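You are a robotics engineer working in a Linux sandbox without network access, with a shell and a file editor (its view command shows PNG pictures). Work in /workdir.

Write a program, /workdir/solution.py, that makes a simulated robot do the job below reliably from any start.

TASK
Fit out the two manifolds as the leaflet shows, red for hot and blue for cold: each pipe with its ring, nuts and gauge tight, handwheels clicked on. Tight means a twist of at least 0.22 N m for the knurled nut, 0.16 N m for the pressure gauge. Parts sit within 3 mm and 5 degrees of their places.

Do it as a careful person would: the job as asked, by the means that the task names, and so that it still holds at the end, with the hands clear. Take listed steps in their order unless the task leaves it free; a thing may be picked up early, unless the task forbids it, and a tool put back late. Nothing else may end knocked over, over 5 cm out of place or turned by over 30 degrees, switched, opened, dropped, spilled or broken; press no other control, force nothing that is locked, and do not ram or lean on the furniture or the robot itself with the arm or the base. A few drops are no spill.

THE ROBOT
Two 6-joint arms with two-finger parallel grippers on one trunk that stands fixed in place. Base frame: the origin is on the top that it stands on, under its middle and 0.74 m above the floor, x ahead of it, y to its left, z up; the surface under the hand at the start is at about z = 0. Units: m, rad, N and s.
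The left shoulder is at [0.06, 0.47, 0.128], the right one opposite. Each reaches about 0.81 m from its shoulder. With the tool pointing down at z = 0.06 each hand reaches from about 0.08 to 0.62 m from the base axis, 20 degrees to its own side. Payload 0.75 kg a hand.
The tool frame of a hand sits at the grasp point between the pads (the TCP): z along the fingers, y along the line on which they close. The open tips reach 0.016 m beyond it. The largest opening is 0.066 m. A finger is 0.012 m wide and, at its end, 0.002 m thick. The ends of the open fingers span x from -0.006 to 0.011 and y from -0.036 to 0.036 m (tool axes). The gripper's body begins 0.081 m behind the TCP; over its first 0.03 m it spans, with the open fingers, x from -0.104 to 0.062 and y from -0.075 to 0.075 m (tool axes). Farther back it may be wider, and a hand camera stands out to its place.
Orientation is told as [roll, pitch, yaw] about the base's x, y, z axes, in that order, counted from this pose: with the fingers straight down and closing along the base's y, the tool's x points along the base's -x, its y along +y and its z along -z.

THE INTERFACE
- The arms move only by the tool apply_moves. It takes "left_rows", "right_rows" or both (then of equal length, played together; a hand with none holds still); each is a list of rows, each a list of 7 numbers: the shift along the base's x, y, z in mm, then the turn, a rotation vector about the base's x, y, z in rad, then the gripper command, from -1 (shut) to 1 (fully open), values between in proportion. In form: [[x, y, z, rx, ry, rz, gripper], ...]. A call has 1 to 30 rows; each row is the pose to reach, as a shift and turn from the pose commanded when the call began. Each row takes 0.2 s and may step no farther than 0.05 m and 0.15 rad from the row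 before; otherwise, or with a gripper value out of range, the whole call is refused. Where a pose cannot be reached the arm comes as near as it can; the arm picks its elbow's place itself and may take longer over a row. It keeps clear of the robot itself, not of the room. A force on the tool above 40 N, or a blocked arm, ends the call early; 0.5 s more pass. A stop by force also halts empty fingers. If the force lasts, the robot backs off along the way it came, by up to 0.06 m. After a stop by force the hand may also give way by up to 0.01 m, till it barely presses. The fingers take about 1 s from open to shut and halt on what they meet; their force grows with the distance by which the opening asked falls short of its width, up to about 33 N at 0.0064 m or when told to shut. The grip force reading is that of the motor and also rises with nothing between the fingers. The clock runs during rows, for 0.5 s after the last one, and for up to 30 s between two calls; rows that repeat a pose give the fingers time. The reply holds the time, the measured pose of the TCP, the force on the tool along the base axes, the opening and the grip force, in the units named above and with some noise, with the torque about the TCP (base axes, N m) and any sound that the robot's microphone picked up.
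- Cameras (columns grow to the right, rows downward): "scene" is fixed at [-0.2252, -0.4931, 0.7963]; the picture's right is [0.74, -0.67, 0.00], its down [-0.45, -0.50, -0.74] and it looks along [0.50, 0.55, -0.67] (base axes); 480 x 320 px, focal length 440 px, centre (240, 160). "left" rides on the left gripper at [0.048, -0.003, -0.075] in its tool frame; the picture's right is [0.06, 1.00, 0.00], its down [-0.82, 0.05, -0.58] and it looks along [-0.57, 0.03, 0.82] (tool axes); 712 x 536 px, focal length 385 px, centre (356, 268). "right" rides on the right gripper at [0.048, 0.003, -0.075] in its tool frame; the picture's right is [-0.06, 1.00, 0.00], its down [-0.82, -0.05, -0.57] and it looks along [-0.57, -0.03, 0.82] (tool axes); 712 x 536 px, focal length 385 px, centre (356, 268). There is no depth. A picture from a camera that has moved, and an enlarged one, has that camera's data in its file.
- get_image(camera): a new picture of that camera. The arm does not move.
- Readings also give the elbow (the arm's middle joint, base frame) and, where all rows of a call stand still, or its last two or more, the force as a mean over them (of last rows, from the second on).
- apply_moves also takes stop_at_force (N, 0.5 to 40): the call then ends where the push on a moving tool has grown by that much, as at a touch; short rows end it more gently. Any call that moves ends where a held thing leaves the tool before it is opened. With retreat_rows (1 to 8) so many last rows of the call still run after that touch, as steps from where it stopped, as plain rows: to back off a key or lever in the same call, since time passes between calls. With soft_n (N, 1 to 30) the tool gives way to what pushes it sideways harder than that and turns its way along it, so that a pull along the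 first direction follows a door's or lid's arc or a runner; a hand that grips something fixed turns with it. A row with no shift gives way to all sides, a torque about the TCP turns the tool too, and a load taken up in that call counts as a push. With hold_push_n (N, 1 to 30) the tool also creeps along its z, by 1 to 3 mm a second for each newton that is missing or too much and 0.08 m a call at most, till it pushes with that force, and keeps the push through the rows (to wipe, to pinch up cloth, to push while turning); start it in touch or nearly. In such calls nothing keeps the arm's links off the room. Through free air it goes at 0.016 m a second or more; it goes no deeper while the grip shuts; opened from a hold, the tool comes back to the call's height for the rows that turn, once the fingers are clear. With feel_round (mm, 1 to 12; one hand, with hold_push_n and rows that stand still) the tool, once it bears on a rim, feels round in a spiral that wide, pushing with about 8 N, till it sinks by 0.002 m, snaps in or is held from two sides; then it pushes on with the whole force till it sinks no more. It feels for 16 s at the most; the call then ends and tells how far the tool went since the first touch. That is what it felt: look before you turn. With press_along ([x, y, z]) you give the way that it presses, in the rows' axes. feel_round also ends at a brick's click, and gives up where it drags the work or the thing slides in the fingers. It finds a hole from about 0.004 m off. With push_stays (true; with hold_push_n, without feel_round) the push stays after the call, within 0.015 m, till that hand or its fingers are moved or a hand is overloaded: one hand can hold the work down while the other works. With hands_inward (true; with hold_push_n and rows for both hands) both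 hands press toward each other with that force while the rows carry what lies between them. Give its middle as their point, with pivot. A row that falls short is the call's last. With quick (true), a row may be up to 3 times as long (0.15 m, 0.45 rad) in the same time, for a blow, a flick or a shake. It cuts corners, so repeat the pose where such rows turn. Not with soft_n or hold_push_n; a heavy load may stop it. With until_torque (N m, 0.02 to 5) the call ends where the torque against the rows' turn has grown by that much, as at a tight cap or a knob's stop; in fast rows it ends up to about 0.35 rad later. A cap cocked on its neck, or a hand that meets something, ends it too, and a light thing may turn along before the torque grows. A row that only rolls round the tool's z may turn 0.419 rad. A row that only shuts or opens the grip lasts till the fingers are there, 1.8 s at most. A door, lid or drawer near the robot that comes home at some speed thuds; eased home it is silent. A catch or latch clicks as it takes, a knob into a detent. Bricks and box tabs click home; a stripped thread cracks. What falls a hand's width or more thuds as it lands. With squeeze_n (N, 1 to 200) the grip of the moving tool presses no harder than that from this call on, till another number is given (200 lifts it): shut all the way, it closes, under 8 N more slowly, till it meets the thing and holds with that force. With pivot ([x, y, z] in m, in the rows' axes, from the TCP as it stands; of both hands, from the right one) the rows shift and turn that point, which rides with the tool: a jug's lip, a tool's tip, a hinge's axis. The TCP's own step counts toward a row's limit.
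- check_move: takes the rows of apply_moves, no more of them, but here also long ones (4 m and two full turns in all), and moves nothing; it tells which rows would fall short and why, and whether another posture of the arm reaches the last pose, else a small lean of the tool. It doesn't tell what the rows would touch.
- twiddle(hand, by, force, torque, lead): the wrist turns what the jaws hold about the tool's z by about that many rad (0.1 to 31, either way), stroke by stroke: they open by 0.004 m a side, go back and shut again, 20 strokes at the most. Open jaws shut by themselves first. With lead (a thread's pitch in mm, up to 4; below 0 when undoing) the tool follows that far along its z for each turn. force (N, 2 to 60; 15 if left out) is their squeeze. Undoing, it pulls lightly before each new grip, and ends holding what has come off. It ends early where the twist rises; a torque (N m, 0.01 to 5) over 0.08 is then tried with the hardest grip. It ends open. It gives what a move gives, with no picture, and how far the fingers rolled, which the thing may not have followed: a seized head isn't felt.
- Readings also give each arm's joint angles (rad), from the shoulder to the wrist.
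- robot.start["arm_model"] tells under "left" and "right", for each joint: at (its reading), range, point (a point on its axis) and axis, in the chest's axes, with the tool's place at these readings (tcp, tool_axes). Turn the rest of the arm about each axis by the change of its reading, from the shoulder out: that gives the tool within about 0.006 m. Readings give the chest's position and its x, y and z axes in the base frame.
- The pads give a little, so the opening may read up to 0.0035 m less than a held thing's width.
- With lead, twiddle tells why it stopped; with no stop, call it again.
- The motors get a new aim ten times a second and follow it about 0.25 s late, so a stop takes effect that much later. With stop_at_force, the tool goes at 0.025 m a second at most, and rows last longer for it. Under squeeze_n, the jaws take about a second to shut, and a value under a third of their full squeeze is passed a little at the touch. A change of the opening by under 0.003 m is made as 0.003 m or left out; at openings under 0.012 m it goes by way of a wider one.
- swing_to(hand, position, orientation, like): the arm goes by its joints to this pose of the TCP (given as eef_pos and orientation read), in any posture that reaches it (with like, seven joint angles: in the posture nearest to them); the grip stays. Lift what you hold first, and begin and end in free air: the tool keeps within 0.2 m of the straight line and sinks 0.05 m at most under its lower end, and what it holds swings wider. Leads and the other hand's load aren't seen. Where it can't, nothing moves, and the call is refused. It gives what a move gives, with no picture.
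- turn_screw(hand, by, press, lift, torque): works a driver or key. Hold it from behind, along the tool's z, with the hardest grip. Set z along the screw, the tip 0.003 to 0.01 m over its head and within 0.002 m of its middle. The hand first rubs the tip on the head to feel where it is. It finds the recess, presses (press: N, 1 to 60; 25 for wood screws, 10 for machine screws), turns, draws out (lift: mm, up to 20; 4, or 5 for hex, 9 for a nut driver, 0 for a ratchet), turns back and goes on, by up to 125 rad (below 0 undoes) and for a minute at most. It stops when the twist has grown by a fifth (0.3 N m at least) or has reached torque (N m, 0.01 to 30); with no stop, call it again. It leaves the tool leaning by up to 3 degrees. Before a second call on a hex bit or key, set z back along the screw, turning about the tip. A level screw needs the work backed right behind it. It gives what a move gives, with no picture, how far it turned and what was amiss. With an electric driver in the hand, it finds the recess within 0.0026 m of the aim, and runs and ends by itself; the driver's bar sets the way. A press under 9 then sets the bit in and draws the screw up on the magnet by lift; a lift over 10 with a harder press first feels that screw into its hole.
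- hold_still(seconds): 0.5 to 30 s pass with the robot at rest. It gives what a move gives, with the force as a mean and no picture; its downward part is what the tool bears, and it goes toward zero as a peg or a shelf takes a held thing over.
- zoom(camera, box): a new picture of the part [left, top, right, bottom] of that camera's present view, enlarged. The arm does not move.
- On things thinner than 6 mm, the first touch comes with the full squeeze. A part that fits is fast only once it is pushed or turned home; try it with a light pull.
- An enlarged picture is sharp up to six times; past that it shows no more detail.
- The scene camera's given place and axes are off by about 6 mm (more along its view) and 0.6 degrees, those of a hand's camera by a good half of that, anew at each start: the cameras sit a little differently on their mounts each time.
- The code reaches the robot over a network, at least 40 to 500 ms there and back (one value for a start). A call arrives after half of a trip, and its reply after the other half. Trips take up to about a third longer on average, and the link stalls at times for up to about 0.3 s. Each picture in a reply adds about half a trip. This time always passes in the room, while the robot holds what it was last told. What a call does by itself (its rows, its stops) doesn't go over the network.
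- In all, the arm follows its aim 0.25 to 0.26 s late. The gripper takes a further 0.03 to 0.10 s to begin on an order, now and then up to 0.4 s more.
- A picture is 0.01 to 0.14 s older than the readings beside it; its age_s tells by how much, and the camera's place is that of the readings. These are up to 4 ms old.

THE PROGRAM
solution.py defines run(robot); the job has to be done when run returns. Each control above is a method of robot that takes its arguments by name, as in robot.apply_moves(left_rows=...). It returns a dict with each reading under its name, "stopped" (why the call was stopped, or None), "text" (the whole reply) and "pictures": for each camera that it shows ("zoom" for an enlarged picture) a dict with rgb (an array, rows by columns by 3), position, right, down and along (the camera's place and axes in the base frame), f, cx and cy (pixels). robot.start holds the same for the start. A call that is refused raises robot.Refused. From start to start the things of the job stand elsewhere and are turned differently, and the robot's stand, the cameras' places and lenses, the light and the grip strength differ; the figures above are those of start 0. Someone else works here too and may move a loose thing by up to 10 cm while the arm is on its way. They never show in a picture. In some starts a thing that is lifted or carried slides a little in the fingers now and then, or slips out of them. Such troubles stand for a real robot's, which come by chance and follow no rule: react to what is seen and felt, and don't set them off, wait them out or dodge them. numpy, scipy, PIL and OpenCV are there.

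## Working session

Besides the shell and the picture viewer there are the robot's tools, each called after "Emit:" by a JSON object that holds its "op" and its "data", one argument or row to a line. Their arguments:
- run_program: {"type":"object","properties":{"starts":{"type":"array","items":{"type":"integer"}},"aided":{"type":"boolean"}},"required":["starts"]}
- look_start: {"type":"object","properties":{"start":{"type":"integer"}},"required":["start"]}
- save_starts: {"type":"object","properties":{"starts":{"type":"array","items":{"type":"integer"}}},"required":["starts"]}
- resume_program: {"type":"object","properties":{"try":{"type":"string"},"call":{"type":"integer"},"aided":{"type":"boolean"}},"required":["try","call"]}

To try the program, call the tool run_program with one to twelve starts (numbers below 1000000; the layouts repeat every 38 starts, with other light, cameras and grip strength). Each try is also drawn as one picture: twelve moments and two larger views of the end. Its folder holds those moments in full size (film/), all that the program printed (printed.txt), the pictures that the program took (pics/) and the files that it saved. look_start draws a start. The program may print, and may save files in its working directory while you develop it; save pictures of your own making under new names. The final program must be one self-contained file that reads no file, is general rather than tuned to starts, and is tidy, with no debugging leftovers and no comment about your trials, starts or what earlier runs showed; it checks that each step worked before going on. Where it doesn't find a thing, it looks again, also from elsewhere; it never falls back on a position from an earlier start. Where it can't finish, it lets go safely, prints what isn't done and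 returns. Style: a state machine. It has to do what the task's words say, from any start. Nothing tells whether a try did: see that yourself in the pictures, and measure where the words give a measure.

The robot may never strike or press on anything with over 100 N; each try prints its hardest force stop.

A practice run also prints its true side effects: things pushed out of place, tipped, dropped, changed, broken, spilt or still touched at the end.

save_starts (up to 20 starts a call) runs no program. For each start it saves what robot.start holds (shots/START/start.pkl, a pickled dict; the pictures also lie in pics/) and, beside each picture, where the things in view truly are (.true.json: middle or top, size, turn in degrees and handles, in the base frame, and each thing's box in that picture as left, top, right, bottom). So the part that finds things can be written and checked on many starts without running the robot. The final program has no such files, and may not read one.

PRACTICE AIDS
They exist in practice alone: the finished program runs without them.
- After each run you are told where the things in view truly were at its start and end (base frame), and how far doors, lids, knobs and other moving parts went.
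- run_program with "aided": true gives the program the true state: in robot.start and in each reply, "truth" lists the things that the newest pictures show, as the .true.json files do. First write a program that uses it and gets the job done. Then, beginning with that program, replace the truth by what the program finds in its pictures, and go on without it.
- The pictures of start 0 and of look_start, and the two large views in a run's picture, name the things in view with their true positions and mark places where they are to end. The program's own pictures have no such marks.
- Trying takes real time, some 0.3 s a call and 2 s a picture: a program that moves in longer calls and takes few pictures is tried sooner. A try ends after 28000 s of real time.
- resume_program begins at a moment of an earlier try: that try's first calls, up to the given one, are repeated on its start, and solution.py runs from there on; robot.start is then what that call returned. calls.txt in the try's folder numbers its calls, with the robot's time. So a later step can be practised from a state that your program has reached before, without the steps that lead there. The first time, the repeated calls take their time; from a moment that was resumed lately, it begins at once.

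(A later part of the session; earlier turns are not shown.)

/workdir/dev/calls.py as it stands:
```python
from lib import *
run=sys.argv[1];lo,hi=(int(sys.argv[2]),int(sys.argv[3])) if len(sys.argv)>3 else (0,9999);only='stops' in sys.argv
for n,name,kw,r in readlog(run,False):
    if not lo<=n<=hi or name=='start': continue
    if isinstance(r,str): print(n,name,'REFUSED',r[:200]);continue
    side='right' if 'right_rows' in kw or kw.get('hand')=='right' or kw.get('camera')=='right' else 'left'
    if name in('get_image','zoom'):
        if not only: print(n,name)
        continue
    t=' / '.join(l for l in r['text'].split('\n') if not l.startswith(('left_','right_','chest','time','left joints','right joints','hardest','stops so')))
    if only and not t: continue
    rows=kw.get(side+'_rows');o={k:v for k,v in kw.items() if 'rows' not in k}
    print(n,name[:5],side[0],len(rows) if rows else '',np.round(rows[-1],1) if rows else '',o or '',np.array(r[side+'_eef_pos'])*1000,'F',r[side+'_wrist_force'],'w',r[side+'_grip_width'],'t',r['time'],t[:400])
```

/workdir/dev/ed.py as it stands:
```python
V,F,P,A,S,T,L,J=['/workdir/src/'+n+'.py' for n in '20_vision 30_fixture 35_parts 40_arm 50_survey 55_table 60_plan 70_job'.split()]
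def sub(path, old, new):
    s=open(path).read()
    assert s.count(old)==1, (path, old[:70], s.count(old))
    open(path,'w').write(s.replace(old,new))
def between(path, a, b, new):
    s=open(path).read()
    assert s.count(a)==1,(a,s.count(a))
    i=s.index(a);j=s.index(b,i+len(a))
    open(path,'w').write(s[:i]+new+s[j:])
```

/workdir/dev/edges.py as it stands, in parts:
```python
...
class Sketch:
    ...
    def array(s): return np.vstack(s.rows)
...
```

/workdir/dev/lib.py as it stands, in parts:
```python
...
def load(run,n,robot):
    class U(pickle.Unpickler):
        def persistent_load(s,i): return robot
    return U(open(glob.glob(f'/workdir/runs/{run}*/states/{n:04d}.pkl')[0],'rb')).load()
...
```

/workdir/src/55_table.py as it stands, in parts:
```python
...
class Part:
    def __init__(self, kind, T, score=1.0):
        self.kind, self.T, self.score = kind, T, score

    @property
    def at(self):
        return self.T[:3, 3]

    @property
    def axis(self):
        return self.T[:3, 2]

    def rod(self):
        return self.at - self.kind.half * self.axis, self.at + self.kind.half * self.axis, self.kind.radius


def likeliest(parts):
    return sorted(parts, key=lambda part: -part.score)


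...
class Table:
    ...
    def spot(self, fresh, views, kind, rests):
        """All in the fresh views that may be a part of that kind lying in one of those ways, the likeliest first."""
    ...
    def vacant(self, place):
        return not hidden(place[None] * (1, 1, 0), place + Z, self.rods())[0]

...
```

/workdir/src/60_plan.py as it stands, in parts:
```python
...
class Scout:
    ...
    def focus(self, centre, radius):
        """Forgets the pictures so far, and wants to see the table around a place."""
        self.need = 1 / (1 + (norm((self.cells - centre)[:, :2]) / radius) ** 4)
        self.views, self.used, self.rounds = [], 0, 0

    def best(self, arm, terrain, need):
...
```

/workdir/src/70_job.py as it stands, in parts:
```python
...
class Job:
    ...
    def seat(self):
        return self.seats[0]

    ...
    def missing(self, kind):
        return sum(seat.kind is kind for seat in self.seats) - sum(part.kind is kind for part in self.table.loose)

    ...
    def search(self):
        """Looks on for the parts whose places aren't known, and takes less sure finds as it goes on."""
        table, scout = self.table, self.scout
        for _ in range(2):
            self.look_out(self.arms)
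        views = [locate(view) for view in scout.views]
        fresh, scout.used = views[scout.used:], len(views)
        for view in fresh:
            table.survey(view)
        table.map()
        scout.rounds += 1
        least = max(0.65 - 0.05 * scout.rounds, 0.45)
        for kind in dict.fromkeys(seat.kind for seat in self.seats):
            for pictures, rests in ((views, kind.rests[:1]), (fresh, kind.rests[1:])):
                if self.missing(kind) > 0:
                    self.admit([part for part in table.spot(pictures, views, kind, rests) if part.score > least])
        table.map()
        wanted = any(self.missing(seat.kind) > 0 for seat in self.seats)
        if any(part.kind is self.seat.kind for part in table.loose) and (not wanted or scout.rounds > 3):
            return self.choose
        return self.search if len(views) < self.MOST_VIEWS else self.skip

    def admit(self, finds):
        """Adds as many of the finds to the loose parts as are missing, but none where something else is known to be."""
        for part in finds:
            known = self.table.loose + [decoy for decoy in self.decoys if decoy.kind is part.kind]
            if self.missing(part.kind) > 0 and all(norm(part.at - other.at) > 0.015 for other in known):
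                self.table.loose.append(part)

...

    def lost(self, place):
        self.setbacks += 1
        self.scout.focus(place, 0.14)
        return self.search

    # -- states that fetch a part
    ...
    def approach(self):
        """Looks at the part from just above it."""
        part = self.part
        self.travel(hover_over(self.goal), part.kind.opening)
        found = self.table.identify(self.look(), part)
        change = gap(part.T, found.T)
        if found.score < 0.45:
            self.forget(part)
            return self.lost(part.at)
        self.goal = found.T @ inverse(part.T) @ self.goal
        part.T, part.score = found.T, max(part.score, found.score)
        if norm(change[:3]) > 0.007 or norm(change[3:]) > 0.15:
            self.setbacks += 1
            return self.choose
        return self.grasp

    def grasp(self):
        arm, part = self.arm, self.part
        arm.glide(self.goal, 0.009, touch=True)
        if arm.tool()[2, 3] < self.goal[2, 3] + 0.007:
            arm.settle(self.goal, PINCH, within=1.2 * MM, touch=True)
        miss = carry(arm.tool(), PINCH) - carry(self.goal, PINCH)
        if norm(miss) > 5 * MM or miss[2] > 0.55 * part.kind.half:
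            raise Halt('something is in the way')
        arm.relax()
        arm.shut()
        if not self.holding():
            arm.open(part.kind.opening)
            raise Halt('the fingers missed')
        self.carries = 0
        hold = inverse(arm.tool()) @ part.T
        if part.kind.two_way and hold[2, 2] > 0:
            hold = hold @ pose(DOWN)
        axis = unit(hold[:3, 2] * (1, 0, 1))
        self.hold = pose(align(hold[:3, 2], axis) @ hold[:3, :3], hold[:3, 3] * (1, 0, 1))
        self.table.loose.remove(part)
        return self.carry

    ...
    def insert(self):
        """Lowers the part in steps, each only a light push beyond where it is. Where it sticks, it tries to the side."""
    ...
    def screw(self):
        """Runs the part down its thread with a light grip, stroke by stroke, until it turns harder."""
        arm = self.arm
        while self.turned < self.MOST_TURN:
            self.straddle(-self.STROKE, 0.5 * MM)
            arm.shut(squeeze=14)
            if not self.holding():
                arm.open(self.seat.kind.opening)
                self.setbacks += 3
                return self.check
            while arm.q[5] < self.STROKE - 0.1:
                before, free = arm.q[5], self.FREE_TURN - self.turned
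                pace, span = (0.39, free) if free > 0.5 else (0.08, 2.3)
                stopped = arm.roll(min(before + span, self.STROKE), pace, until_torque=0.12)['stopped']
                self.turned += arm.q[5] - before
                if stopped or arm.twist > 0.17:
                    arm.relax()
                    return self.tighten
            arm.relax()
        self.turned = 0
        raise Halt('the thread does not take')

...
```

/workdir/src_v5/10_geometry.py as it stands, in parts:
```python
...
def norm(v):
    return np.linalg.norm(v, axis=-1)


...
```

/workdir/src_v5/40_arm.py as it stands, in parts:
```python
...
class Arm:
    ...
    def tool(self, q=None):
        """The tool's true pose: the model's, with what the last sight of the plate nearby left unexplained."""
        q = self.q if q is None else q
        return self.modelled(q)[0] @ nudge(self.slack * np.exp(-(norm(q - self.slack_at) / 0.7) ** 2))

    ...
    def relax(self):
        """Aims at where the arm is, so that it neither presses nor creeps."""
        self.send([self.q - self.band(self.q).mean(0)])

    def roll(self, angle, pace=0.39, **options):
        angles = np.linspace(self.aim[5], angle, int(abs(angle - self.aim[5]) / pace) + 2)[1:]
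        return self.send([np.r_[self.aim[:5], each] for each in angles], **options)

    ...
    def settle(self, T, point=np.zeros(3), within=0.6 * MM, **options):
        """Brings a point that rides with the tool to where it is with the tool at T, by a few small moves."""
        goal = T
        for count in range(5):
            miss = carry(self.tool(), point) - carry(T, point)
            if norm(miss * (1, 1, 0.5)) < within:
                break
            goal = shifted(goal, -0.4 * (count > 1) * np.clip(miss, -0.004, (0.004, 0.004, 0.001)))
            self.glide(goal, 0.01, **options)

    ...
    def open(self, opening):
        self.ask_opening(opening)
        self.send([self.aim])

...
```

```bash
cd /workdir; cat dev/junk.py; cat dev/closetest.py; cat dev/lib.py | head -80; grep -h LANDED runs/033_start{1,4,6,7}/trace.txt | python -c "
import sys,re,numpy as np
ds=[]
for l in sys.stdin:
    m=re.search(r'LANDED (.*?) \[(.*?)\] tilt (\S+) .*from \[(.*?)\]',l)
    if not m: print(l);continue
    c=np.array(eval(m[2]));f=np.array(list(map(float,m[4].split())))/1000
    ds.append((round(float(np.linalg.norm((c-f)[:2]))*1000),m[1],m[3],round(f[2]*1000)))
print(sorted(ds)[-22:])
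"
```

```text
"""best scores of unexplained candidates in the survey pictures, by kind and tier"""
from drive import *
class R: n=0
Tr.robot=R
for run in sys.argv[1:]:
    st=sorted(int(os.path.basename(p)[:4]) for p in glob.glob(f'/workdir/runs/{run}/states/*choose.pkl'))[0]
    job,_=loadjob(run,st,R);views=[]
    for n,name,kw,rep in readlog(run):
        if n>st: break
        if name=='get_image':
            a=job.arms[kw['camera']=='right'];v=View(rep['pictures'][a.side],a.camera.balance);a.camera.mask_fingers(v,.066);v.arm=a;v.q=a.backward(a.camera.read_tool(v));locate(v);views.append(v)
    t=job.table;t.map();out=[]
    for kind in (PIPES[RED],PIPES[BLUE],RING,NUT,WHEELS[RED],GAUGE):
        row=[]
        for rests in (kind.rests[:1],kind.rests[1:]):
            t0=time.time();f=t.spot(views,views,kind,rests)[:1];row.append('%.2f%s(%.0fs)'%(f[0].score,f1(f[0].at) if f[0].score>.5 else '',time.time()-t0) if f else '-')
        out.append(kind.name+' '+' '.join(row))
    L=list(t.loose);t.loose=[p for p in L if p.kind not in (NUT,)];f=t.spot(views,views,NUT,NUT.rests[:1])
    print(run,' | '.join(out),'|| nuts',[(round(float(p.score),2),round(float(max(q.score for q in f if norm(q.at-p.at)<.01)),2)) for p in L if p.kind is NUT],flush=True)
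from drive import *
S=pickle.load(open('/workdir/v/shots.pkl','rb'));KIND={k.name:k for k in [RING,NUT,GAUGE,*PIPES.values(),*WHEELS.values()]}
class R: n=0
Tr.robot=R;Table.examine=sys.modules['drive']._ex;ims=[];jobs={};sel=[int(x) for x in sys.argv[1:]]
for i,s in enumerate(S):
    v=s['view'];d=carry(inverse(v.eye),s['at'])
    if sel and i not in sel or not sel and norm(d)>.24: continue
    key=s['run'],s['st']
    if key not in jobs: jobs={key:loadjob(*key,R)[0]}
    t=jobs[key].table;t.loose=[p for p in t.loose if norm(p.at-s['at'])>.03];t.mounted=[p for p in t.mounted if norm(p.at-s['at'])>.03]
    kind=KIND[s['name']] if i not in (11,12) else WHEELS[RED]
    p=Part(kind,pose(at=(*(s['at'][:2]+(.005,-.004)),kind.rests[0][1])));t0=time.time();up=t.examine(v,p,.015);f=t.identify(v,p)
    print(i,s['name'],'true',s['tilt'],'| up %.2f'%up.score,'| best %.2f lean %.0f'%(f.score,lean(f.axis)*57.3),'err',f1(f.at-s['at']),'%.1fs'%(time.time()-t0))
    u=v.pixel(d);r=int((.02+max(kind.half,kind.radius))*v.f/d[2]);im=cv2.resize(cv2.getRectSubPix(show(v,[(kind.shape,inverse(v.eye)@f.T)]),(2*r,2*r),tuple(map(float,u))),(200,200),interpolation=cv2.INTER_AREA)
    cv2.putText(im,str(i),(3,16),0,.5,(255,255,0),1);ims.append(im)
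sheet(ims,7)
import glob,pickle,sys,os,json,time
for _f in sorted(glob.glob('/workdir/src/[0-8]*.py')): exec(compile(open(_f).read(),_f,'exec'),globals())
np.set_printoptions(precision=2,suppress=True,linewidth=200)
def show(view,items=(),gamma=.7):
    im=(255*(view.rgb.clip(0,255)/255)**gamma).astype(np.uint8);im[view.free==0]//=2
    for shape,T,*rest in items:
        E=shape.edges(inverse(T)[:3,3],rest[0] if rest else ());Q,uv,n=view.project(T,E)
        for u in uv[view.sees(uv)]: cv2.circle(im,tuple(np.round(u*8).astype(int)),6,(0,255,0),-1,cv2.LINE_AA,3)
    return im
def sheet(ims,cols=2,name='a',scale=1):
    h=max(i.shape[0] for i in ims);w=max(i.shape[1] for i in ims)
    ims=[np.pad(i,((0,h-i.shape[0]),(0,w-i.shape[1]),(0,0))) for i in ims];ims+=[ims[0]*0]*(-len(ims)%cols)
    im=np.vstack([np.hstack(ims[i:i+cols]) for i in range(0,len(ims),cols)])
    if scale!=1: im=cv2.resize(im,None,fx=scale,fy=scale,interpolation=cv2.INTER_AREA if scale<1 else cv2.INTER_CUBIC)
    cv2.imwrite(f'/workdir/v/{name}.png',im[...,::-1])
MD=np.array([1000]*3+[57.3]*3)
class Logged:
    """Dev wrapper: numbers the calls and streams them to log.pkl."""
    def __init__(s,robot,n=0):
        s.r=robot;s.n=n;s.start=robot.start;s.Refused=robot.Refused;s.f=open('log.pkl','wb');s.last=robot.start;s.truth=robot.start.get('truth');s.put('start',{},robot.start)
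    def put(s,name,kw,rep):
        if isinstance(rep,dict) and rep.get('pictures'):
            rep={**rep,'pictures':{k:{**p,'rgb':cv2.imencode('.png',p['rgb'],[cv2.IMWRITE_PNG_COMPRESSION,1])[1]} for k,p in rep['pictures'].items()}}
        pickle.dump((s.n,name,kw,rep),s.f);s.f.flush()
    def __getattr__(s,name):
        def call(**kw):
            s.n+=1
            try: rep=getattr(s.r,name)(**kw)
            except s.Refused as e: s.put(name,kw,str(e));raise
            s.put(name,kw,rep)
            if 'time' in rep and 'left_eef_pos' in rep: s.last=rep
            if rep.get('truth'): s.truth=rep['truth']
            return rep
        return call
def readlog(path,pics=True):
    f=open(path if path.endswith('.pkl') else glob.glob(f'/workdir/runs/{path}*/log.pkl')[0],'rb')
    while True:
        try: n,name,kw,rep=pickle.load(f)
        except EOFError: return
        if pics and isinstance(rep,dict):
            for p in (rep.get('pictures') or {}).values(): p['rgb']=cv2.imdecode(p['rgb'],1)
        yield n,name,kw,rep
class _P(pickle.Pickler):
    def persistent_id(s,o): return 'robot' if isinstance(o,(Logged,Replay)) else None
def save(obj,robot,tag=''):
    os.makedirs('states',exist_ok=True);_P(open(f'states/{robot.n:04d}.pkl','wb')).dump(obj);print(f'[saved {robot.n} {tag}]')
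def load(run,n,robot):
    class U(pickle.Unpickler):
        def persistent_load(s,i): return robot
    return U(open(glob.glob(f'/workdir/runs/{run}*/states/{n:04d}.pkl')[0],'rb')).load()
class Replay:
    class Refused(Exception): pass
    def __init__(s,run,n=0):
        s.it=readlog(run);s.n,_,_,s.start=next(s.it);s.last=s.start
        while s.n<n: s.n,_,_,s.last=next(s.it)
    def __getattr__(s,name):
        def call(**kw):
            s.n,nm,k,rep=next(s.it);assert nm==name,(s.n,nm,name)
            if isinstance(rep,str): raise s.Refused(rep)
            if rep.get('truth'): s.truth=rep['truth']
            return rep
        return call
def down(p,yaw=0,tilt=0,toward=0): return pose(turn(-tilt*about_z(toward)@Y)@about_z(yaw)@DOWN,p)
def travel(a,T,h=.2,**kw):
    now=a.tool();path=[];q=a.q
    if now[2,3]<h-.005: path+=a.straight(shifted(now,Z*(h-now[2,3])));q=path[-1]
    over=shifted(T,Z*max(0,h-T[2,3]));e=a.joints(over);n=int(abs((e-q)/[.09,.09,.1,.13,.13,.13]).max())+1
    path+=list(np.linspace(q,e,n+1)[1:])
    if T[2,3]<h: path+=a.straight(T,since=e)
    else: path+=[e]
    return a.follow(path,**kw)
def say(r,keys=('left_wrist_force','left_wrist_torque','left_grip_width','left_gripper_force')):
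    t=r['text'];print('   |',' / '.join(l for l in t.split('\n') if not l.startswith(('left_','right_','chest','time','left joints','right joints','hardest','stops so')))[:600],[r[k] for k in keys],'t',r['time'])
[(112, 'red pipe', '90', 100), (125, 'ring', '0', 157), (126, 'nut', '90', 171), (130, 'ring', '0', 134), (130, 'ring', '0', 174), (135, 'gauge', '180', 171), (139, 'red handwheel', '0', 185), (140, 'ring', '0', 175), (152, 'nut', '0', 157), (157, 'nut', '180', 175), (157, 'ring', '0', 125), (157, 'ring', '0', 176), (162, 'blue pipe', '0', 218), (165, 'red pipe', '90', 100), (165, 'ring', '180', 169), (166, 'gauge', '53', 164), (174, 'red handwheel', '23', 176), (175, 'blue pipe', '90', 196), (180, 'ring', '0', 178), (212, 'blue handwheel', '180', 90), (215, 'blue pipe', '90', 100), (244, 'ring', '180', 177)]
```

```bash
cd /workdir; grep -c "approach>search\|APPROACH" runs/03[13]_start*/trace.txt | head -3; for f in runs/03[13]_start*/printed.txt; do echo $f $(cat $f | tail -1 | cut -c1-260); done
```

```text
runs/031_start0/trace.txt:17
runs/031_start14/trace.txt:18
runs/031_start20/trace.txt:18
runs/031_start0/printed.txt t 1361.8 calls 697 left 0 undone 2 90:grasp:: the force on the tool passed its limit a|326:carry>set_down|406:carry>set_down|479:choose>search|485:choose>search|489:choose>search|493:choose>search|497:choose>search|501:choose>search|505:choose>search|509:choos
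runs/031_start14/printed.txt t 1287.8 calls 637 left 0 undone 0 111:approach>search|431:carry>set_down|535:carry>set_down
runs/031_start20/printed.txt t 1253.3 calls 653 left 0 undone 0 331:screw:: the held thing left the tool; the comman|435:aim:): the held thing left the tool; the comma|544:carry>set_down|584:carry>set_down
runs/031_start27/printed.txt t 1157.0 calls 612 left 0 undone 0 424:carry>set_down
runs/031_start29/printed.txt t 972.5 calls 621 left 0 undone 0 457:tighten:it is not tight
runs/031_start3/printed.txt t 1204.2 calls 705 left 0 undone 0 237:insert:the part did not go in|242:aim>carry|242:carry>set_down|315:carry>set_down|387:carry>set_down|589:carry>set_down|626:carry>set_down
runs/031_start32/printed.txt t 1161.9 calls 613 left 0 undone 0 319:carry>set_down|394:carry>set_down|403:approach>search
runs/031_start33/printed.txt t 1216.9 calls 647 left 0 undone 0 447:carry>set_down|575:carry>set_down
runs/031_start5/printed.txt t 954.0 calls 553 left 0 undone 0 379:carry>set_down
runs/031_start9/printed.txt t 949.6 calls 578 left 0 undone 0 385:carry>set_down|503:carry>set_down
runs/033_start1/printed.txt t 757.3 calls 401 left 0 undone 0 39:aim:thing left the tool (forced)|53:aim:thing left the tool (forced)|71:aim:thing left the tool (forced)|96:aim:thing left the tool (forced)|110:aim:thing left the tool (forced)|126:aim:thing left the tool (forced)|140:aim:
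runs/033_start17/printed.txt t 1979.4 calls 1302 left 0 undone 4 52:insert:the part did not go in|74:insert:the part did not go in|78:aim>carry|117:insert:the part did not go in|121:aim>carry|143:check>search|160:aim>carry|162:aim>carry|181:check>search|194:grasp:: the force on the tool p
runs/033_start18/printed.txt t 1038.0 calls 593 left 0 undone 0 259:approach>search|396:carry>set_down|511:aim>carry
runs/033_start19/printed.txt t 1209.7 calls 652 left 0 undone 0 342:carry>set_down|426:carry>set_down|503:carry>set_down|546:carry>set_down
runs/033_start21/printed.txt t 1267.0 calls 641 left 0 undone 0 267:approach>search|340:carry>set_down|430:carry>set_down|514:carry>set_down|572:carry>set_down
runs/033_start22/printed.txt t 993.5 calls 586 left 0 undone 0 458:carry>set_down|501:aim>carry
runs/033_start24/printed.txt t 1066.5 calls 663 left 0 undone 0 444:carry>set_down|458:aim:: the held thing left the tool; the comman
runs/033_start26/printed.txt t 1196.6 calls 670 left 0 undone 0 366:carry>set_down|545:carry>set_down|589:carry>set_down
runs/033_start28/printed.txt t 1076.7 calls 615 left 0 undone 0 413:carry>set_down|548:carry>set_down
runs/033_start4/printed.txt t 465.4 calls 251 left 0 undone 0 38:aim:thing left the tool (forced)|52:aim:thing left the tool (forced)|66:aim:thing left the tool (forced)|80:aim:thing left the tool (forced)|94:aim:thing left the tool (forced)|110:aim:thing left the tool (forced)|124:aim:t
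runs/033_start6/printed.txt t 650.5 calls 293 left 0 undone 0 48:aim:thing left the tool (forced)|71:aim:thing left the tool (forced)|96:aim:thing left the tool (forced)|110:aim:thing left the tool (forced)|125:aim:thing left the tool (forced)|139:aim:thing left the tool (forced)|159:aim
runs/033_start7/printed.txt t 589.1 calls 294 left 0 undone 0 38:aim:thing left the tool (forced)|58:aim:thing left the tool (forced)|72:aim:thing left the tool (forced)|94:aim:thing left the tool (forced)|108:aim:thing left the tool (forced)|122:aim:thing left the tool (forced)|137:aim:
```

```bash
cd /workdir; grep -n "^4[0-9][0-9] \|^   " runs/031_start0/trace.txt | sed -n '/^[0-9]*:4[67][0-9]/,$p' | head -24 | cut -c1-170; ls runs/031_start0; python - <<'P'
import glob,json,numpy as np,collections
ds=collections.defaultdict(list)
for d in sorted(glob.glob('/workdir/shots/*')):
    ts={}
    for f in glob.glob(d+'/pics/*.true.json'):
        j=json.load(open(f));j=j if isinstance(j,list) else j.get('things',j)
        for t in j: ts[(t['name'],tuple(np.round(t['centre'],2)))]=t
    ys=[t['centre'][1] for t in ts.values() if t['name']=='pipe stub']
    if not ys: continue
    Y=min((.315,.365,.415,.465),key=lambda y:abs(y-np.median(ys)))
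    for t in ts.values(): ds[t['name']].append(np.hypot(t['centre'][0]-.315,t['centre'][1]-Y+.225))
for k,v in ds.items(): print(k,len(v),np.round(np.percentile(v,[0,50,95,100]),3))
P
```

```text
253:462 t904 TIGHTEN l 
255:479 t926 CHOOSE l nut on the cold manifold
256:479 t926 SEARCH l 
257:   found nut [164.2 182.9 13.0] lean 3.1 s 1.00
258:   found red handwheel [141.9 104.0 10.0] lean 1.6 s 1.00
259:485 t936 CHOOSE l nut on the cold manifold
260:485 t936 SEARCH l 
261:489 t942 CHOOSE l nut on the cold manifold
262:489 t942 SEARCH l 
263:493 t948 CHOOSE l nut on the cold manifold
264:493 t948 SEARCH l 
265:497 t954 CHOOSE l nut on the cold manifold
266:497 t954 SEARCH l 
284:   left [141.9 104.0 10.0] tilt 0.77 q [-1.7 0.2 2.3 1.3 0.8 -2.2] crowd 0.4
286:   examine 531 red handwheel s 0.12 moved [9.9 -1.0 0.1] T-me [-9.1 1.1 -0.1] tilt 0
304:   left [449.3 19.4 9.5] tilt 0.40 q [-0.7 0.8 1.0 -0.4 1.2 1.2] crowd 2.2
306:   examine 594 blue handwheel s 0.97 moved [-0.0 -0.4 1.0] T-me [1.1 1.0 -0.5] tilt 0
308:   miss [-1.0 0.1 0.8] w 0.0428 hold [4.9 -0.0 11.1]
311:   hold 600 share 0.90 shift [-0.1 0.1 1.9] turn 0.5 T-me [-125.8 -84.5 -105.6] tilt 0
312:   entry [0.0 0.0 0.0] slack [-0.2 0.9 -0.1] tilt 0.41 q5 0.3
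314:   foot [-0.4 0.0 0.2] F 7.7
319:   right [310.3 -115.4 19.0] tilt 0.40 q [0.9 0.2 2.0 0.3 0.6 -0.7] crowd 0.1
321:   examine 618 gauge s 0.76 moved [0.7 1.1 -0.6] T-me [0.0 0.5 0.6] tilt 0
323:   miss [2.7 0.1 0.0] w 0.0485 hold [2.4 -0.0 15.6]
calls.txt
film
film.png
first.pkl
log.pkl
pics
printed.txt
solution.py
states
trace.txt
pipe stub 312 [0.225 0.233 0.26  0.26 ]
copper ring 275 [0.124 0.266 0.406 0.448]
knurled nut 306 [0.13  0.247 0.411 0.433]
valve handwheel 153 [0.126 0.246 0.393 0.4  ]
pressure gauge 78 [0.109 0.249 0.373 0.395]
subpanel cover 63 [0.557 0.557 0.557 0.557]
cable entry 32 [0.439 0.508 0.508 0.508]
leaflet 6 [0.312 0.339 0.341 0.341]
neutral bar 12 [0.612 0.612 0.612 0.612]
breaker schedule card 8 [0.582 0.582 0.582 0.582]
```

```bash
cd /workdir; awk '$1+0>=300 && $1+0<=375 {p=1} $1+0>375 {p=0} p' runs/031_start20/trace.txt | cut -c1-200; python dev/calls.py 031_start20 318 334 | cut -c1-220; grep -h "stroke" runs/03[13]_start*/trace.txt | python -c "
import sys,re,numpy as np
R=[]
for l in sys.stdin:
    m=re.search(r'stroke to (\S+) w (\S+) off \[(.*?)\]',l);o=list(map(float,m[3].split()));R.append((float(m[1]),float(m[2]),np.hypot(*o[:2])))
R=np.array(R);n=R[:,1]<.04
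for s in (n,~n): print(len(R[s]),np.percentile(R[s,2],[50,90,97,99,100]).round(1),np.percentile(R[s,1],[0,1,5,50,95,99,100]))
"
```

```text
301 t577 RELEASE l 
303 t579 SCREW l 
   stroke to 2.71 w 0.0316 off [1.1 -0.6 97.4]
   stroke to 2.71 w 0.0325 off [-0.5 0.2 96.6]
   stroke to 2.71 w 0.0325 off [-0.2 -0.3 96.5]
   stroke to -0.42 w 0.0316 off [-0.6 0.3 97.0]
   stroke to 1.87 w 0.0298 off [7.4 4.7 97.6]
   stroke to 2.70 w 0.0183 off [14.5 -4.0 102.8]
   !! HALT 331 stopped in row 1 (left hand): the held thing left the tool; the commanded pose is now the measured one
335 t659 CHECK l 
   examine 337 nut s 0.65 moved [0.9 0.2 -3.1] T-me [-0.9 -0.1 -2.4] tilt 0
337 t662 SCREW l 
   stroke to -2.40 w 0.0316 off [-0.1 -0.9 98.5]
346 t679 TIGHTEN l 
 0.39 0.40 0.45358 t692 DONE l 
358 t692 CHOOSE l nut on the cold manifold
   left [416.3 -88.8 12.5] tilt 0.60 q [-0.9 0.9 1.0 -0.3 0.7 0.5] crowd 0.2
358 t692 APPROACH l 
   examine 363 nut s 0.80 moved [-0.9 1.3 1.4] T-me [0.2 -0.5 -0.9] tilt 0
363 t705 GRASP l 
   miss [-0.8 -0.6 0.3] w 0.0316 hold [3.2 0.0 9.1]
366 t710 CARRY l 
366 t710 AIM l 
   hold 368 share 0.89 shift [1.2 0.0 -0.4] turn 0.4 T-me [0.8 0.9 -0.6] tilt 0
   entry [0.5 0.0 0.2] slack [0.2 0.1 0.3] tilt 0.61 q5 -1.7
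368 t717 INSERT l 
   foot [-1.8 -1.4 0.7] F 13.3
318 apply l 1 [0.  0.  0.  0.  0.  0.  0.3]  [360.5 176.   98.7] F [-2.5, 1.9, -2.8] w 0.0443 t 607.6 
319 apply l 14 [ 0.   0.   0.  -0.  -0.  -0.8  0.3]  [360.6 175.5  99.1] F [-2.7, 1.2, -3.2] w 0.0443 t 611.1 
320 apply l 1 [ 0.6 -0.2  0.5 -0.  -0.  -0.   0.3]  [360.7 175.6  99.3] F [-2.9, 1.9, -2.5] w 0.0443 t 612.2 
321 apply l 1 [ 0.  0.  0.  0.  0.  0. -1.] {'squeeze_n': 14} [360.5 175.4  99.5] F [-1.8, 0.1, 0.0] w 0.0325 t 613.8 
322 apply l 14 [ 0.   0.   0.   0.   0.   0.8 -1. ] {'until_torque': 0.12} [360.4 175.3  98.6] F [1.0, -1.8, 0.1] w 0.0325 t 619.4 
323 apply l 1 [-0.3 -0.3 -0.5  0.   0.   0.  -1. ]  [360.3 175.3  98.6] F [-1.9, 4.1, -0.6] w 0.0325 t 620.3 
324 apply l 1 [0.  0.  0.  0.  0.  0.  0.3]  [360.  174.9  98.7] F [-1.8, 0.1, -2.1] w 0.0446 t 621.5 
325 apply l 14 [ 0.   0.   0.  -0.  -0.  -0.9  0.3]  [360.6 175.4  99.2] F [-2.5, 1.6, -1.8] w 0.0446 t 625.0 
326 apply l 1 [ 0.3  0.2  0.6 -0.  -0.  -0.   0.3]  [361.  175.7  99.3] F [-2.5, 2.2, -4.3] w 0.0446 t 626.0 
327 apply l 1 [ 0.  0.  0.  0.  0.  0. -1.] {'squeeze_n': 14} [360.5 175.   99.6] F [-2.4, 2.2, -0.4] w 0.0316 t 628.2 
328 apply l 29 [ 0.   0.   0.  -0.1 -0.1 -2.3 -1. ] {'until_torque': 0.12} [359.9 175.8  99. ] F [-1.6, 0.9, -0.6] w 0.0316 t 639.5 
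329 apply l 29 [ 0.   0.   0.  -0.1 -0.1 -2.3 -1. ] {'until_torque': 0.12} [368.  180.3  99.4] F [2.9, 3.4, -0.5] w 0.0298 t 647.4 
330 apply l 11 [ 0.   0.   0.  -0.  -0.  -0.8 -1. ] {'until_torque': 0.12} [375.3 171.9 104.3] F [24.9, -18.1, -2.3] w 0.0183 t 652.4 
331 apply l 1 [14.6 -3.5  5.5 -0.  -0.   0.  -1. ]  [377.5 170.3 105.5] F [0.7, -0.5, 0.1] w 0.0071 t 653.7 stopped in row 1 (left hand): the held thing left the tool; the commanded pose is now the measured one
332 apply l 1 [ 0.  0.  0.  0.  0.  0. -1.]  [377.6 170.4 105.7] F [-3.7, 3.6, -0.8] w 0.0065 t 654.7 
333 apply l 1 [ 0.   0.   0.   0.   0.   0.  -0.4]  [377.6 170.4 105.7] F [-3.9, 2.7, -1.5] w 0.0183 t 655.8 
334 apply l 6 [-1.3  0.7 50.6 -0.  -0.  -0.  -0.4]  [377.4 170.4 150.7] F [5.3, -4.3, 0.2] w 0.0183 t 657.8 
368 [ 0.7  2.1  6.6 10.3 15. ] [0.0183   0.027671 0.0315   0.0319   0.0326   0.0328   0.035   ]
81 [0.7 1.6 3.3 3.5 3.8] [0.0484  0.0484  0.0484  0.0487  0.049   0.04902 0.0491 ]
```

```bash
cd /workdir; python - <<'P'
import glob,re,numpy as np
out={0:[],1:[]};dr={0:[],1:[]}
for f in glob.glob('runs/03[13]_start*/trace.txt'):
    cur=None
    for l in open(f):
        if ' RELEASE ' in l: cur=[]
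        m=re.search(r'stroke to (\S+) w (\S+) off \[(.*?)\]',l)
        if m and cur is not None: cur.append((float(m[1]),float(m[2]),np.hypot(*list(map(float,m[3].split()))[:2])))
        if ' TIGHTEN ' in l and cur:
            t=0;p=-2.72
            for a,w,d in cur:
                t+=a-p;p=a if a<2.62 else -2.72
            g=int(cur[0][1]>.04);out[g].append(round(t,1));dr[g].append((round(max(d for _,_,d in cur[:-1]),1),round(cur[-1][2],1)));cur=None
for g in (0,1): print(sorted(out[g]));print(sorted(float(a) for a,b in dr[g])[-12:],sorted(float(b) for a,b in dr[g])[-22:])
P
```

```text
Traceback (most recent call last):
  File "<stdin>", line 13, in <module>
ValueError: max() iterable argument is empty
```

```bash
cd /workdir; cat > dev/turns.py <<'P'
import glob,re,sys,numpy as np
out={0:[],1:[]};dr={0:[],1:[]}
for f in glob.glob(f'/workdir/runs/{sys.argv[1]}_start*/trace.txt'):
    cur=None
    for l in open(f):
        if ' RELEASE ' in l: cur=[]
        m=re.search(r'stroke to (\S+) w (\S+) off \[(.*?)\]',l)
        if m and cur is not None: cur.append((float(m[1]),float(m[2]),np.hypot(*list(map(float,m[3].split()))[:2])))
        if ' TIGHTEN ' in l and cur:
            t=0;p=-2.72
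            for a,w,d in cur:
                t+=a-p;p=a if a<2.62 else -2.72
            if len(cur)<2: print(f,l,cur)
            g=int(cur[0][1]>.04);out[g].append(round(t,1));dr[g].append((round(max([0]+[d for _,_,d in cur[:-1]]),1),round(cur[-1][2],1)));cur=None
for g in (0,1): print(sorted(out[g]));print(sorted(float(a) for a,b in dr[g])[-12:],sorted(float(b) for a,b in dr[g])[-22:])
P
python dev/turns.py '03[13]'
```

```text
/workdir/runs/031_start29/trace.txt 424 t684 TIGHTEN l 
 [(-1.33, 0.035, np.float64(9.402127418834526))]
[1.4, 11.8, 16.7, 19.0, 19.1, 19.1, 19.1, 19.1, 19.1, 19.2, 19.2, 19.2, 19.3, 19.3, 19.3, 19.3, 19.3, 19.4, 19.4, 19.4, 19.5, 19.5, 19.5, 19.5, 19.5, 19.5, 19.6, 19.6, 19.7, 19.7, 19.8, 19.8, 19.8, 19.9, 19.9, 20.0, 20.0, 20.1, 20.1, 20.1, 20.1, 20.1, 20.2, 20.2, 20.2, 20.2, 20.3, 20.3, 20.3, 20.3, 20.4, 20.4, 20.4, 20.4, 20.4, 20.5, 20.5, 20.6, 20.6, 20.8, 20.8, 20.9, 20.9, 20.9, 20.9, 20.9, 21.1, 22.0, 24.6, 24.8]
[2.0, 2.1, 2.2, 2.3, 2.4, 2.5, 2.8, 3.6, 4.2, 5.9, 12.0, 15.0] [1.5, 1.5, 1.5, 1.6, 1.6, 1.7, 1.7, 1.8, 1.8, 2.1, 2.5, 2.7, 2.7, 3.5, 3.6, 5.9, 6.2, 6.7, 8.1, 9.4, 9.9, 11.3]
[18.3, 18.6, 18.6, 18.6, 18.6, 18.6, 18.6, 18.6, 18.6, 18.9, 19.0, 19.0, 19.0, 19.4, 19.4, 19.5, 19.5, 19.7]
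[0.9, 0.9, 1.0, 1.0, 1.1, 1.3, 1.5, 1.6, 1.7, 2.5, 2.6, 3.8] [0.1, 0.2, 0.2, 0.3, 0.4, 0.5, 0.5, 0.6, 0.6, 0.6, 0.6, 0.7, 0.8, 1.1, 1.2, 1.3, 1.6, 3.3]
```

```bash
cd /workdir; awk '$1+0>=405 && $1+0<=500 {p=1} $1+0>500 {p=0} p' runs/031_start29/trace.txt | cut -c1-260|head -40; python dev/calls.py 031_start29 408 432 | cut -c1-200; grep -n "stroke" runs/03[13]_start*/trace.txt | python -c "
import sys,re,numpy as np
for l in sys.stdin:
    m=re.search(r'stroke to (\S+) w (\S+) off \[(.*?)\]',l);o=list(map(float,m[3].split()))
    if np.hypot(*o[:2])>3.4: print(l.strip())"
```

```text
405 t660 INSERT l 
   foot [-0.5 0.3 1.8] F 18.3
416 t674 RELEASE l 
418 t675 SCREW l 
   stroke to -1.33 w 0.035 off [-9.4 -0.2 97.6]
424 t684 TIGHTEN l 
 0.11 0.01 0.04 0.14 0.04 0.11 0.11 0.09 0.07 0.08 0.03 0.04 0.10 0.05 0.12 0.09 0.08 0.06   !! HALT 457 it is not tight
460 t720 SCREW l 
   stroke to 2.70 w 0.0315 off [-0.3 -0.0 97.5]
   stroke to 2.70 w 0.0325 off [-0.4 0.2 96.9]
   stroke to 1.56 w 0.0324 off [-0.2 -0.2 97.1]
   stroke to 2.71 w 0.0322 off [-0.2 -0.0 96.9]
   stroke to -1.88 w 0.0317 off [-0.2 -0.2 97.2]
487 t769 TIGHTEN l 
 0.23 0.34 0.31 0.35 0.36 0.40501 t782 DONE l 
408 apply l 2 [ 1.1 -2.   2.1 -0.  -0.  -0.  -1. ]  [274.1 177.  145.4] F [-5.6, 4.4, 0.3] w 0.0315 t 664.2 
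409 apply l 2 [-0.8 -0.2  5.4 -0.  -0.  -0.  -1. ]  [274.  176.5 145.5] F [-2.2, 2.0, -3.2] w 0.0315 t 665.2 
410 apply l 2 [ 0.9 -1.8  3.8 -0.  -0.   0.  -1. ]  [274.1 176.2 145.7] F [-0.7, 2.6, -6.0] w 0.0315 t 666.2 
411 apply l 2 [ 0.9  0.3  0.2 -0.   0.   0.  -1. ]  [274.4 175.7 146.2] F [-2.1, 0.9, -4.3] w 0.0315 t 667.4 
412 apply l 3 [ -2.5   3.5 -19.5   0.    0.   -0.   -1. ]  [274.2 176.4 137.8] F [1.3, -0.7, 7.0] w 0.0315 t 668.5 
413 apply l 3 [-1.  -0.7 -8.5 -0.   0.  -0.  -1. ]  [273.8 175.7 130.1] F [1.0, -1.4, 6.8] w 0.0315 t 669.7 
414 apply l 4 [  1.1   0.9 -20.8  -0.    0.    0.   -1. ]  [274.5 176.8 108.5] F [0.9, -1.8, 6.8] w 0.0315 t 671.1 
415 apply l 3 [ -0.9  -0.6 -11.   -0.    0.   -0.   -1. ]  [274.  176.5  98. ] F [2.3, -1.5, 8.9] w 0.0315 t 672.3 
416 apply l 3 [ 0.8  0.7 -7.1 -0.   0.   0.  -1. ]  [273.6 176.   95.3] F [-0.5, 1.0, 18.3] w 0.0313 t 673.5 
417 apply l 1 [ 0.6 -2.1 12.  -0.  -0.   0.  -1. ]  [273.6 176.1  95.2] F [0.2, -4.0, -3.6] w 0.0313 t 674.2 
418 apply l 1 [0.  0.  0.  0.  0.  0.  0.4]  [273.6 176.1  95.2] F [5.6, -8.6, 1.3] w 0.0473 t 675.2 
419 apply l 1 [0.  0.  0.  0.  0.  0.  0.3]  [274.7 177.   94.9] F [6.1, -5.2, 0.0] w 0.0443 t 676.5 
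420 apply l 8 [ 0.   0.   0.  -0.5  0.9  2.7  0.3]  [272.8 177.5  94.5] F [-0.7, 1.9, -2.6] w 0.0443 t 678.7 
421 apply l 1 [-0.9  1.6 -1.   0.   0.  -0.   0.3]  [272.8 176.9  94.7] F [-3.3, 0.9, -3.1] w 0.0443 t 679.5 
422 apply l 1 [ 0.  0.  0.  0.  0.  0. -1.] {'squeeze_n': 14} [272.4 177.   94.7] F [-1.9, 0.9, 0.7] w 0.0324 t 681.1 
423 apply l 14 [ 0.   0.   0.  -0.2  0.3  0.8 -1. ] {'until_torque': 0.12} [264.1 176.3  94. ] F [1.9, -0.4, 1.3] w 0.035 t 683.4 stopped in row 5 (left hand): the torque grew by the amount asked; the
424 apply l 1 [-8.6 -1.3 -0.5  0.   0.  -0.  -1. ]  [263.6 176.4  94.2] F [7.8, -2.1, -0.5] w 0.0347 t 684.2 
425 apply l 1 [0.  0.  0.  0.  0.  0.  0.3]  [257.  174.6  93.7] F [-0.9, 0.8, -2.8] w 0.0446 t 685.2 
426 apply l 8 [10.5  1.6  3.7  0.4  0.2 -0.1  0.3]  [265.5 176.7  96.5] F [-2.2, 2.1, -0.8] w 0.0446 t 687.3 
427 apply l 5 [ 5.8  0.4  4.6 -0.  -0.   0.   0.3]  [271.7 175.2  98.6] F [5.0, -7.2, 0.7] w 0.0446 t 688.9 
428 apply l 5 [-0.3  1.1 -4.1  0.   0.  -0.   0.3]  [272.3 176.6  98.5] F [-1.3, -0.4, -1.5] w 0.0446 t 690.5 
429 apply l 5 [ 5.3  2.  -0.3 -0.  -0.   0.   0.3]  [276.7 178.9  98.2] F [2.1, -2.2, 2.1] w 0.0446 t 692.1 
430 apply l 5 [-2.3 -0.2  2.9 -0.   0.   0.   0.3]  [274.6 178.   98. ] F [5.3, -7.1, 0.3] w 0.0446 t 693.6 
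431 apply l 1 [ 0.   0.   0.   0.  -0.   0.   0.3]  [274.5 178.2  98. ] F [5.3, -7.2, 0.6] w 0.0446 t 694.4 
432 apply l 2 [ 3.7 -0.9 -4.2  0.   0.  -0.   0.3]  [276.1 178.7  97.8] F [-9.7, 11.5, -2.9] w 0.0446 t 695.4 
runs/031_start20/trace.txt:190:   stroke to 1.87 w 0.0298 off [7.4 4.7 97.6]
runs/031_start20/trace.txt:191:   stroke to 2.70 w 0.0183 off [14.5 -4.0 102.8]
runs/031_start29/trace.txt:226:   stroke to -1.33 w 0.035 off [-9.4 -0.2 97.6]
runs/031_start3/trace.txt:246:   stroke to 1.85 w 0.0281 off [9.6 2.3 100.1]
runs/031_start5/trace.txt:209:   stroke to 1.86 w 0.0319 off [3.3 1.5 97.5]
runs/031_start5/trace.txt:239:   stroke to 1.86 w 0.0315 off [5.3 2.6 97.0]
runs/031_start9/trace.txt:209:   stroke to 1.86 w 0.0268 off [10.9 3.0 98.6]
runs/033_start1/trace.txt:208:   stroke to 1.87 w 0.0312 off [7.0 2.0 97.0]
runs/033_start1/trace.txt:209:   stroke to 2.18 w 0.0268 off [12.0 -0.8 99.2]
runs/033_start17/trace.txt:485:   stroke to 2.71 w 0.0327 off [-0.1 -4.0 101.0]
runs/033_start17/trace.txt:486:   stroke to 2.70 w 0.0317 off [-0.7 -4.1 100.8]
runs/033_start17/trace.txt:487:   stroke to -1.76 w 0.0317 off [7.8 2.0 98.9]
runs/033_start17/trace.txt:491:   stroke to 1.98 w 0.0317 off [-0.2 -4.2 99.8]
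runs/033_start17/trace.txt:492:   stroke to 2.71 w 0.0317 off [0.3 -4.4 99.4]
runs/033_start17/trace.txt:493:   stroke to -1.69 w 0.0317 off [7.2 1.0 98.3]
runs/033_start17/trace.txt:497:   stroke to -1.78 w 0.0317 off [6.5 1.0 97.7]
runs/033_start17/trace.txt:501:   stroke to -1.96 w 0.0317 off [6.1 2.4 96.3]
runs/033_start17/trace.txt:505:   stroke to -0.43 w 0.0317 off [1.6 -4.1 100.1]
runs/033_start17/trace.txt:506:   stroke to 1.74 w 0.0201 off [13.8 0.7 101.4]
runs/033_start17/trace.txt:551:   stroke to 2.71 w 0.0317 off [-1.4 -3.3 101.1]
runs/033_start17/trace.txt:552:   stroke to 2.71 w 0.0317 off [-1.7 -3.2 101.9]
runs/033_start17/trace.txt:553:   stroke to 2.70 w 0.0317 off [-1.4 -3.1 101.6]
runs/033_start17/trace.txt:554:   stroke to -0.43 w 0.0317 off [3.6 -4.7 102.7]
runs/033_start17/trace.txt:555:   stroke to 1.86 w 0.0304 off [6.3 -2.3 101.4]
runs/033_start17/trace.txt:619:   stroke to 2.71 w 0.0485 off [-1.4 -3.5 106.8]
runs/033_start17/trace.txt:621:   stroke to 2.71 w 0.0485 off [-1.4 -3.1 108.4]
runs/033_start18/trace.txt:246:   stroke to 1.88 w 0.0316 off [3.3 1.4 98.2]
runs/033_start18/trace.txt:247:   stroke to 2.05 w 0.0308 off [6.1 1.0 98.3]
runs/033_start21/trace.txt:230:   stroke to 0.69 w 0.0319 off [0.9 3.4 97.6]
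```

```bash
cd /workdir
python - <<'P'
import sys;sys.path.insert(0,'dev')
from ed import *
sub(A,"""            if norm(miss * (1, 1, 0.5)) < within:
                break""","""            if norm(miss * (1, 1, 0.5)) < within and norm(gap(self.tool(), T)[3:]) < 0.07:
                break""")
between(J,"            while arm.q[5] < self.STROKE - 0.1:","            arm.relax()\n        self.turned = 0","""            centre = arm.tool()[:2, 3]
            while arm.q[5] < self.STROKE - 0.1:
                before, free = arm.q[5], self.FREE_TURN - self.turned
                pace, span = (0.39, free) if free > 0.5 else (0.08, 0.7)
                stopped = arm.roll(min(before + span, self.STROKE), pace, until_torque=0.12)['stopped']
                self.turned += arm.q[5] - before
                if stopped or arm.twist > 0.17 or norm(arm.tool()[:2, 3] - centre) > 0.003:
                    arm.relax()
                    return self.tighten
""")
sub(J,'''"""Runs the part down its thread with a light grip, stroke by stroke, until it turns harder."""''','''"""Runs the part down its thread with a light grip, stroke by stroke, until it resists or the fingers skid."""''')

# search
between(J,"        least = max(0.65 - 0.05 * scout.rounds, 0.45)","        table.map()\n        wanted","""        for kind in dict.fromkeys(seat.kind for seat in self.seats):
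            finds = []
            for pictures, ways in [(views, kind.rests[:1]), (fresh, kind.rests[1:]), (fresh, kind.leans)][:2 + (scout.rounds > 2)]:
                if self.missing(kind) > 0:
                    finds = likeliest(finds + table.spot(pictures, views, kind, ways, scout.covers))
                    self.admit(finds, 0.65)
            self.admit(finds, max(0.65 - 0.05 * scout.rounds, 0.45))
""")
between(J,"    def admit(self, finds):","    def lost(",'''    def admit(self, finds, least):
        """Adds as many of the finds to the loose parts as are missing, but none where something else is known to be."""
        for part in finds:
            decoys = [decoy for decoy in self.decoys if decoy.kind is part.kind and (decoy.upright or not part.upright)]
            if self.missing(part.kind) > 0 and part.score > least:
                if all(norm(part.at - other.at) > 0.015 for other in decoys) and self.table.vacant(part.at):
                    self.table.loose.append(part)

    def forget(self, part):
        """Drops a find that did not hold up, and looks anew. An unsure one is not taken for a part again."""
        self.table.loose.remove(part)
        if part.score < 0.65:
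            self.decoys.append(part)
        return self.lost(part.at)

''')
sub(J,"""            self.setbacks += 1
            if parts[0].score < 0.65:
                self.forget(parts[0])
            return self.lost(parts[0].at)""","""            self.setbacks += 1
            return self.forget(parts[0])""")
sub(J,"""            self.forget(part)
            return self.lost(part.at)""","""            return self.forget(part)""")
sub(L,"""        self.views, self.used, self.rounds = [], 0, 0
""","""        self.centre, self.radius, self.views, self.used, self.rounds = centre, radius, [], 0, 0

    def covers(self, places):
        \"\"\"Whether the places are in the area that is searched, which widens round by round.\"\"\"
        return norm((places - self.centre)[..., :2]) < min(2 * self.radius, 0.46) + 0.025 * self.rounds
""")
sub(T,"""    def rod(self):
        return self.at""","""    @property
    def upright(self):
        return self.axis[2] > 0.99

    def rod(self):
        return self.at""")
P
grep -n "0.99" src/*.py
```

```text
src/40_arm.py:21:        right, along = unit(np.array([0.06 * sign, 0.998, 0])), unit(np.array([-0.574, 0.0345 * sign, 0.818]))
src/55_table.py:17:        return self.axis[2] > 0.99
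src/55_table.py:115:            standing = part.kind in PIPES.values() and part.axis[2] > 0.99 and part.score > 0.6
src/55_table.py:205:        upright = abs(part.axis[2]) > 0.99
src/55_table.py:217:        if found.score > 0.65 and found.axis[2] > 0.99:
```

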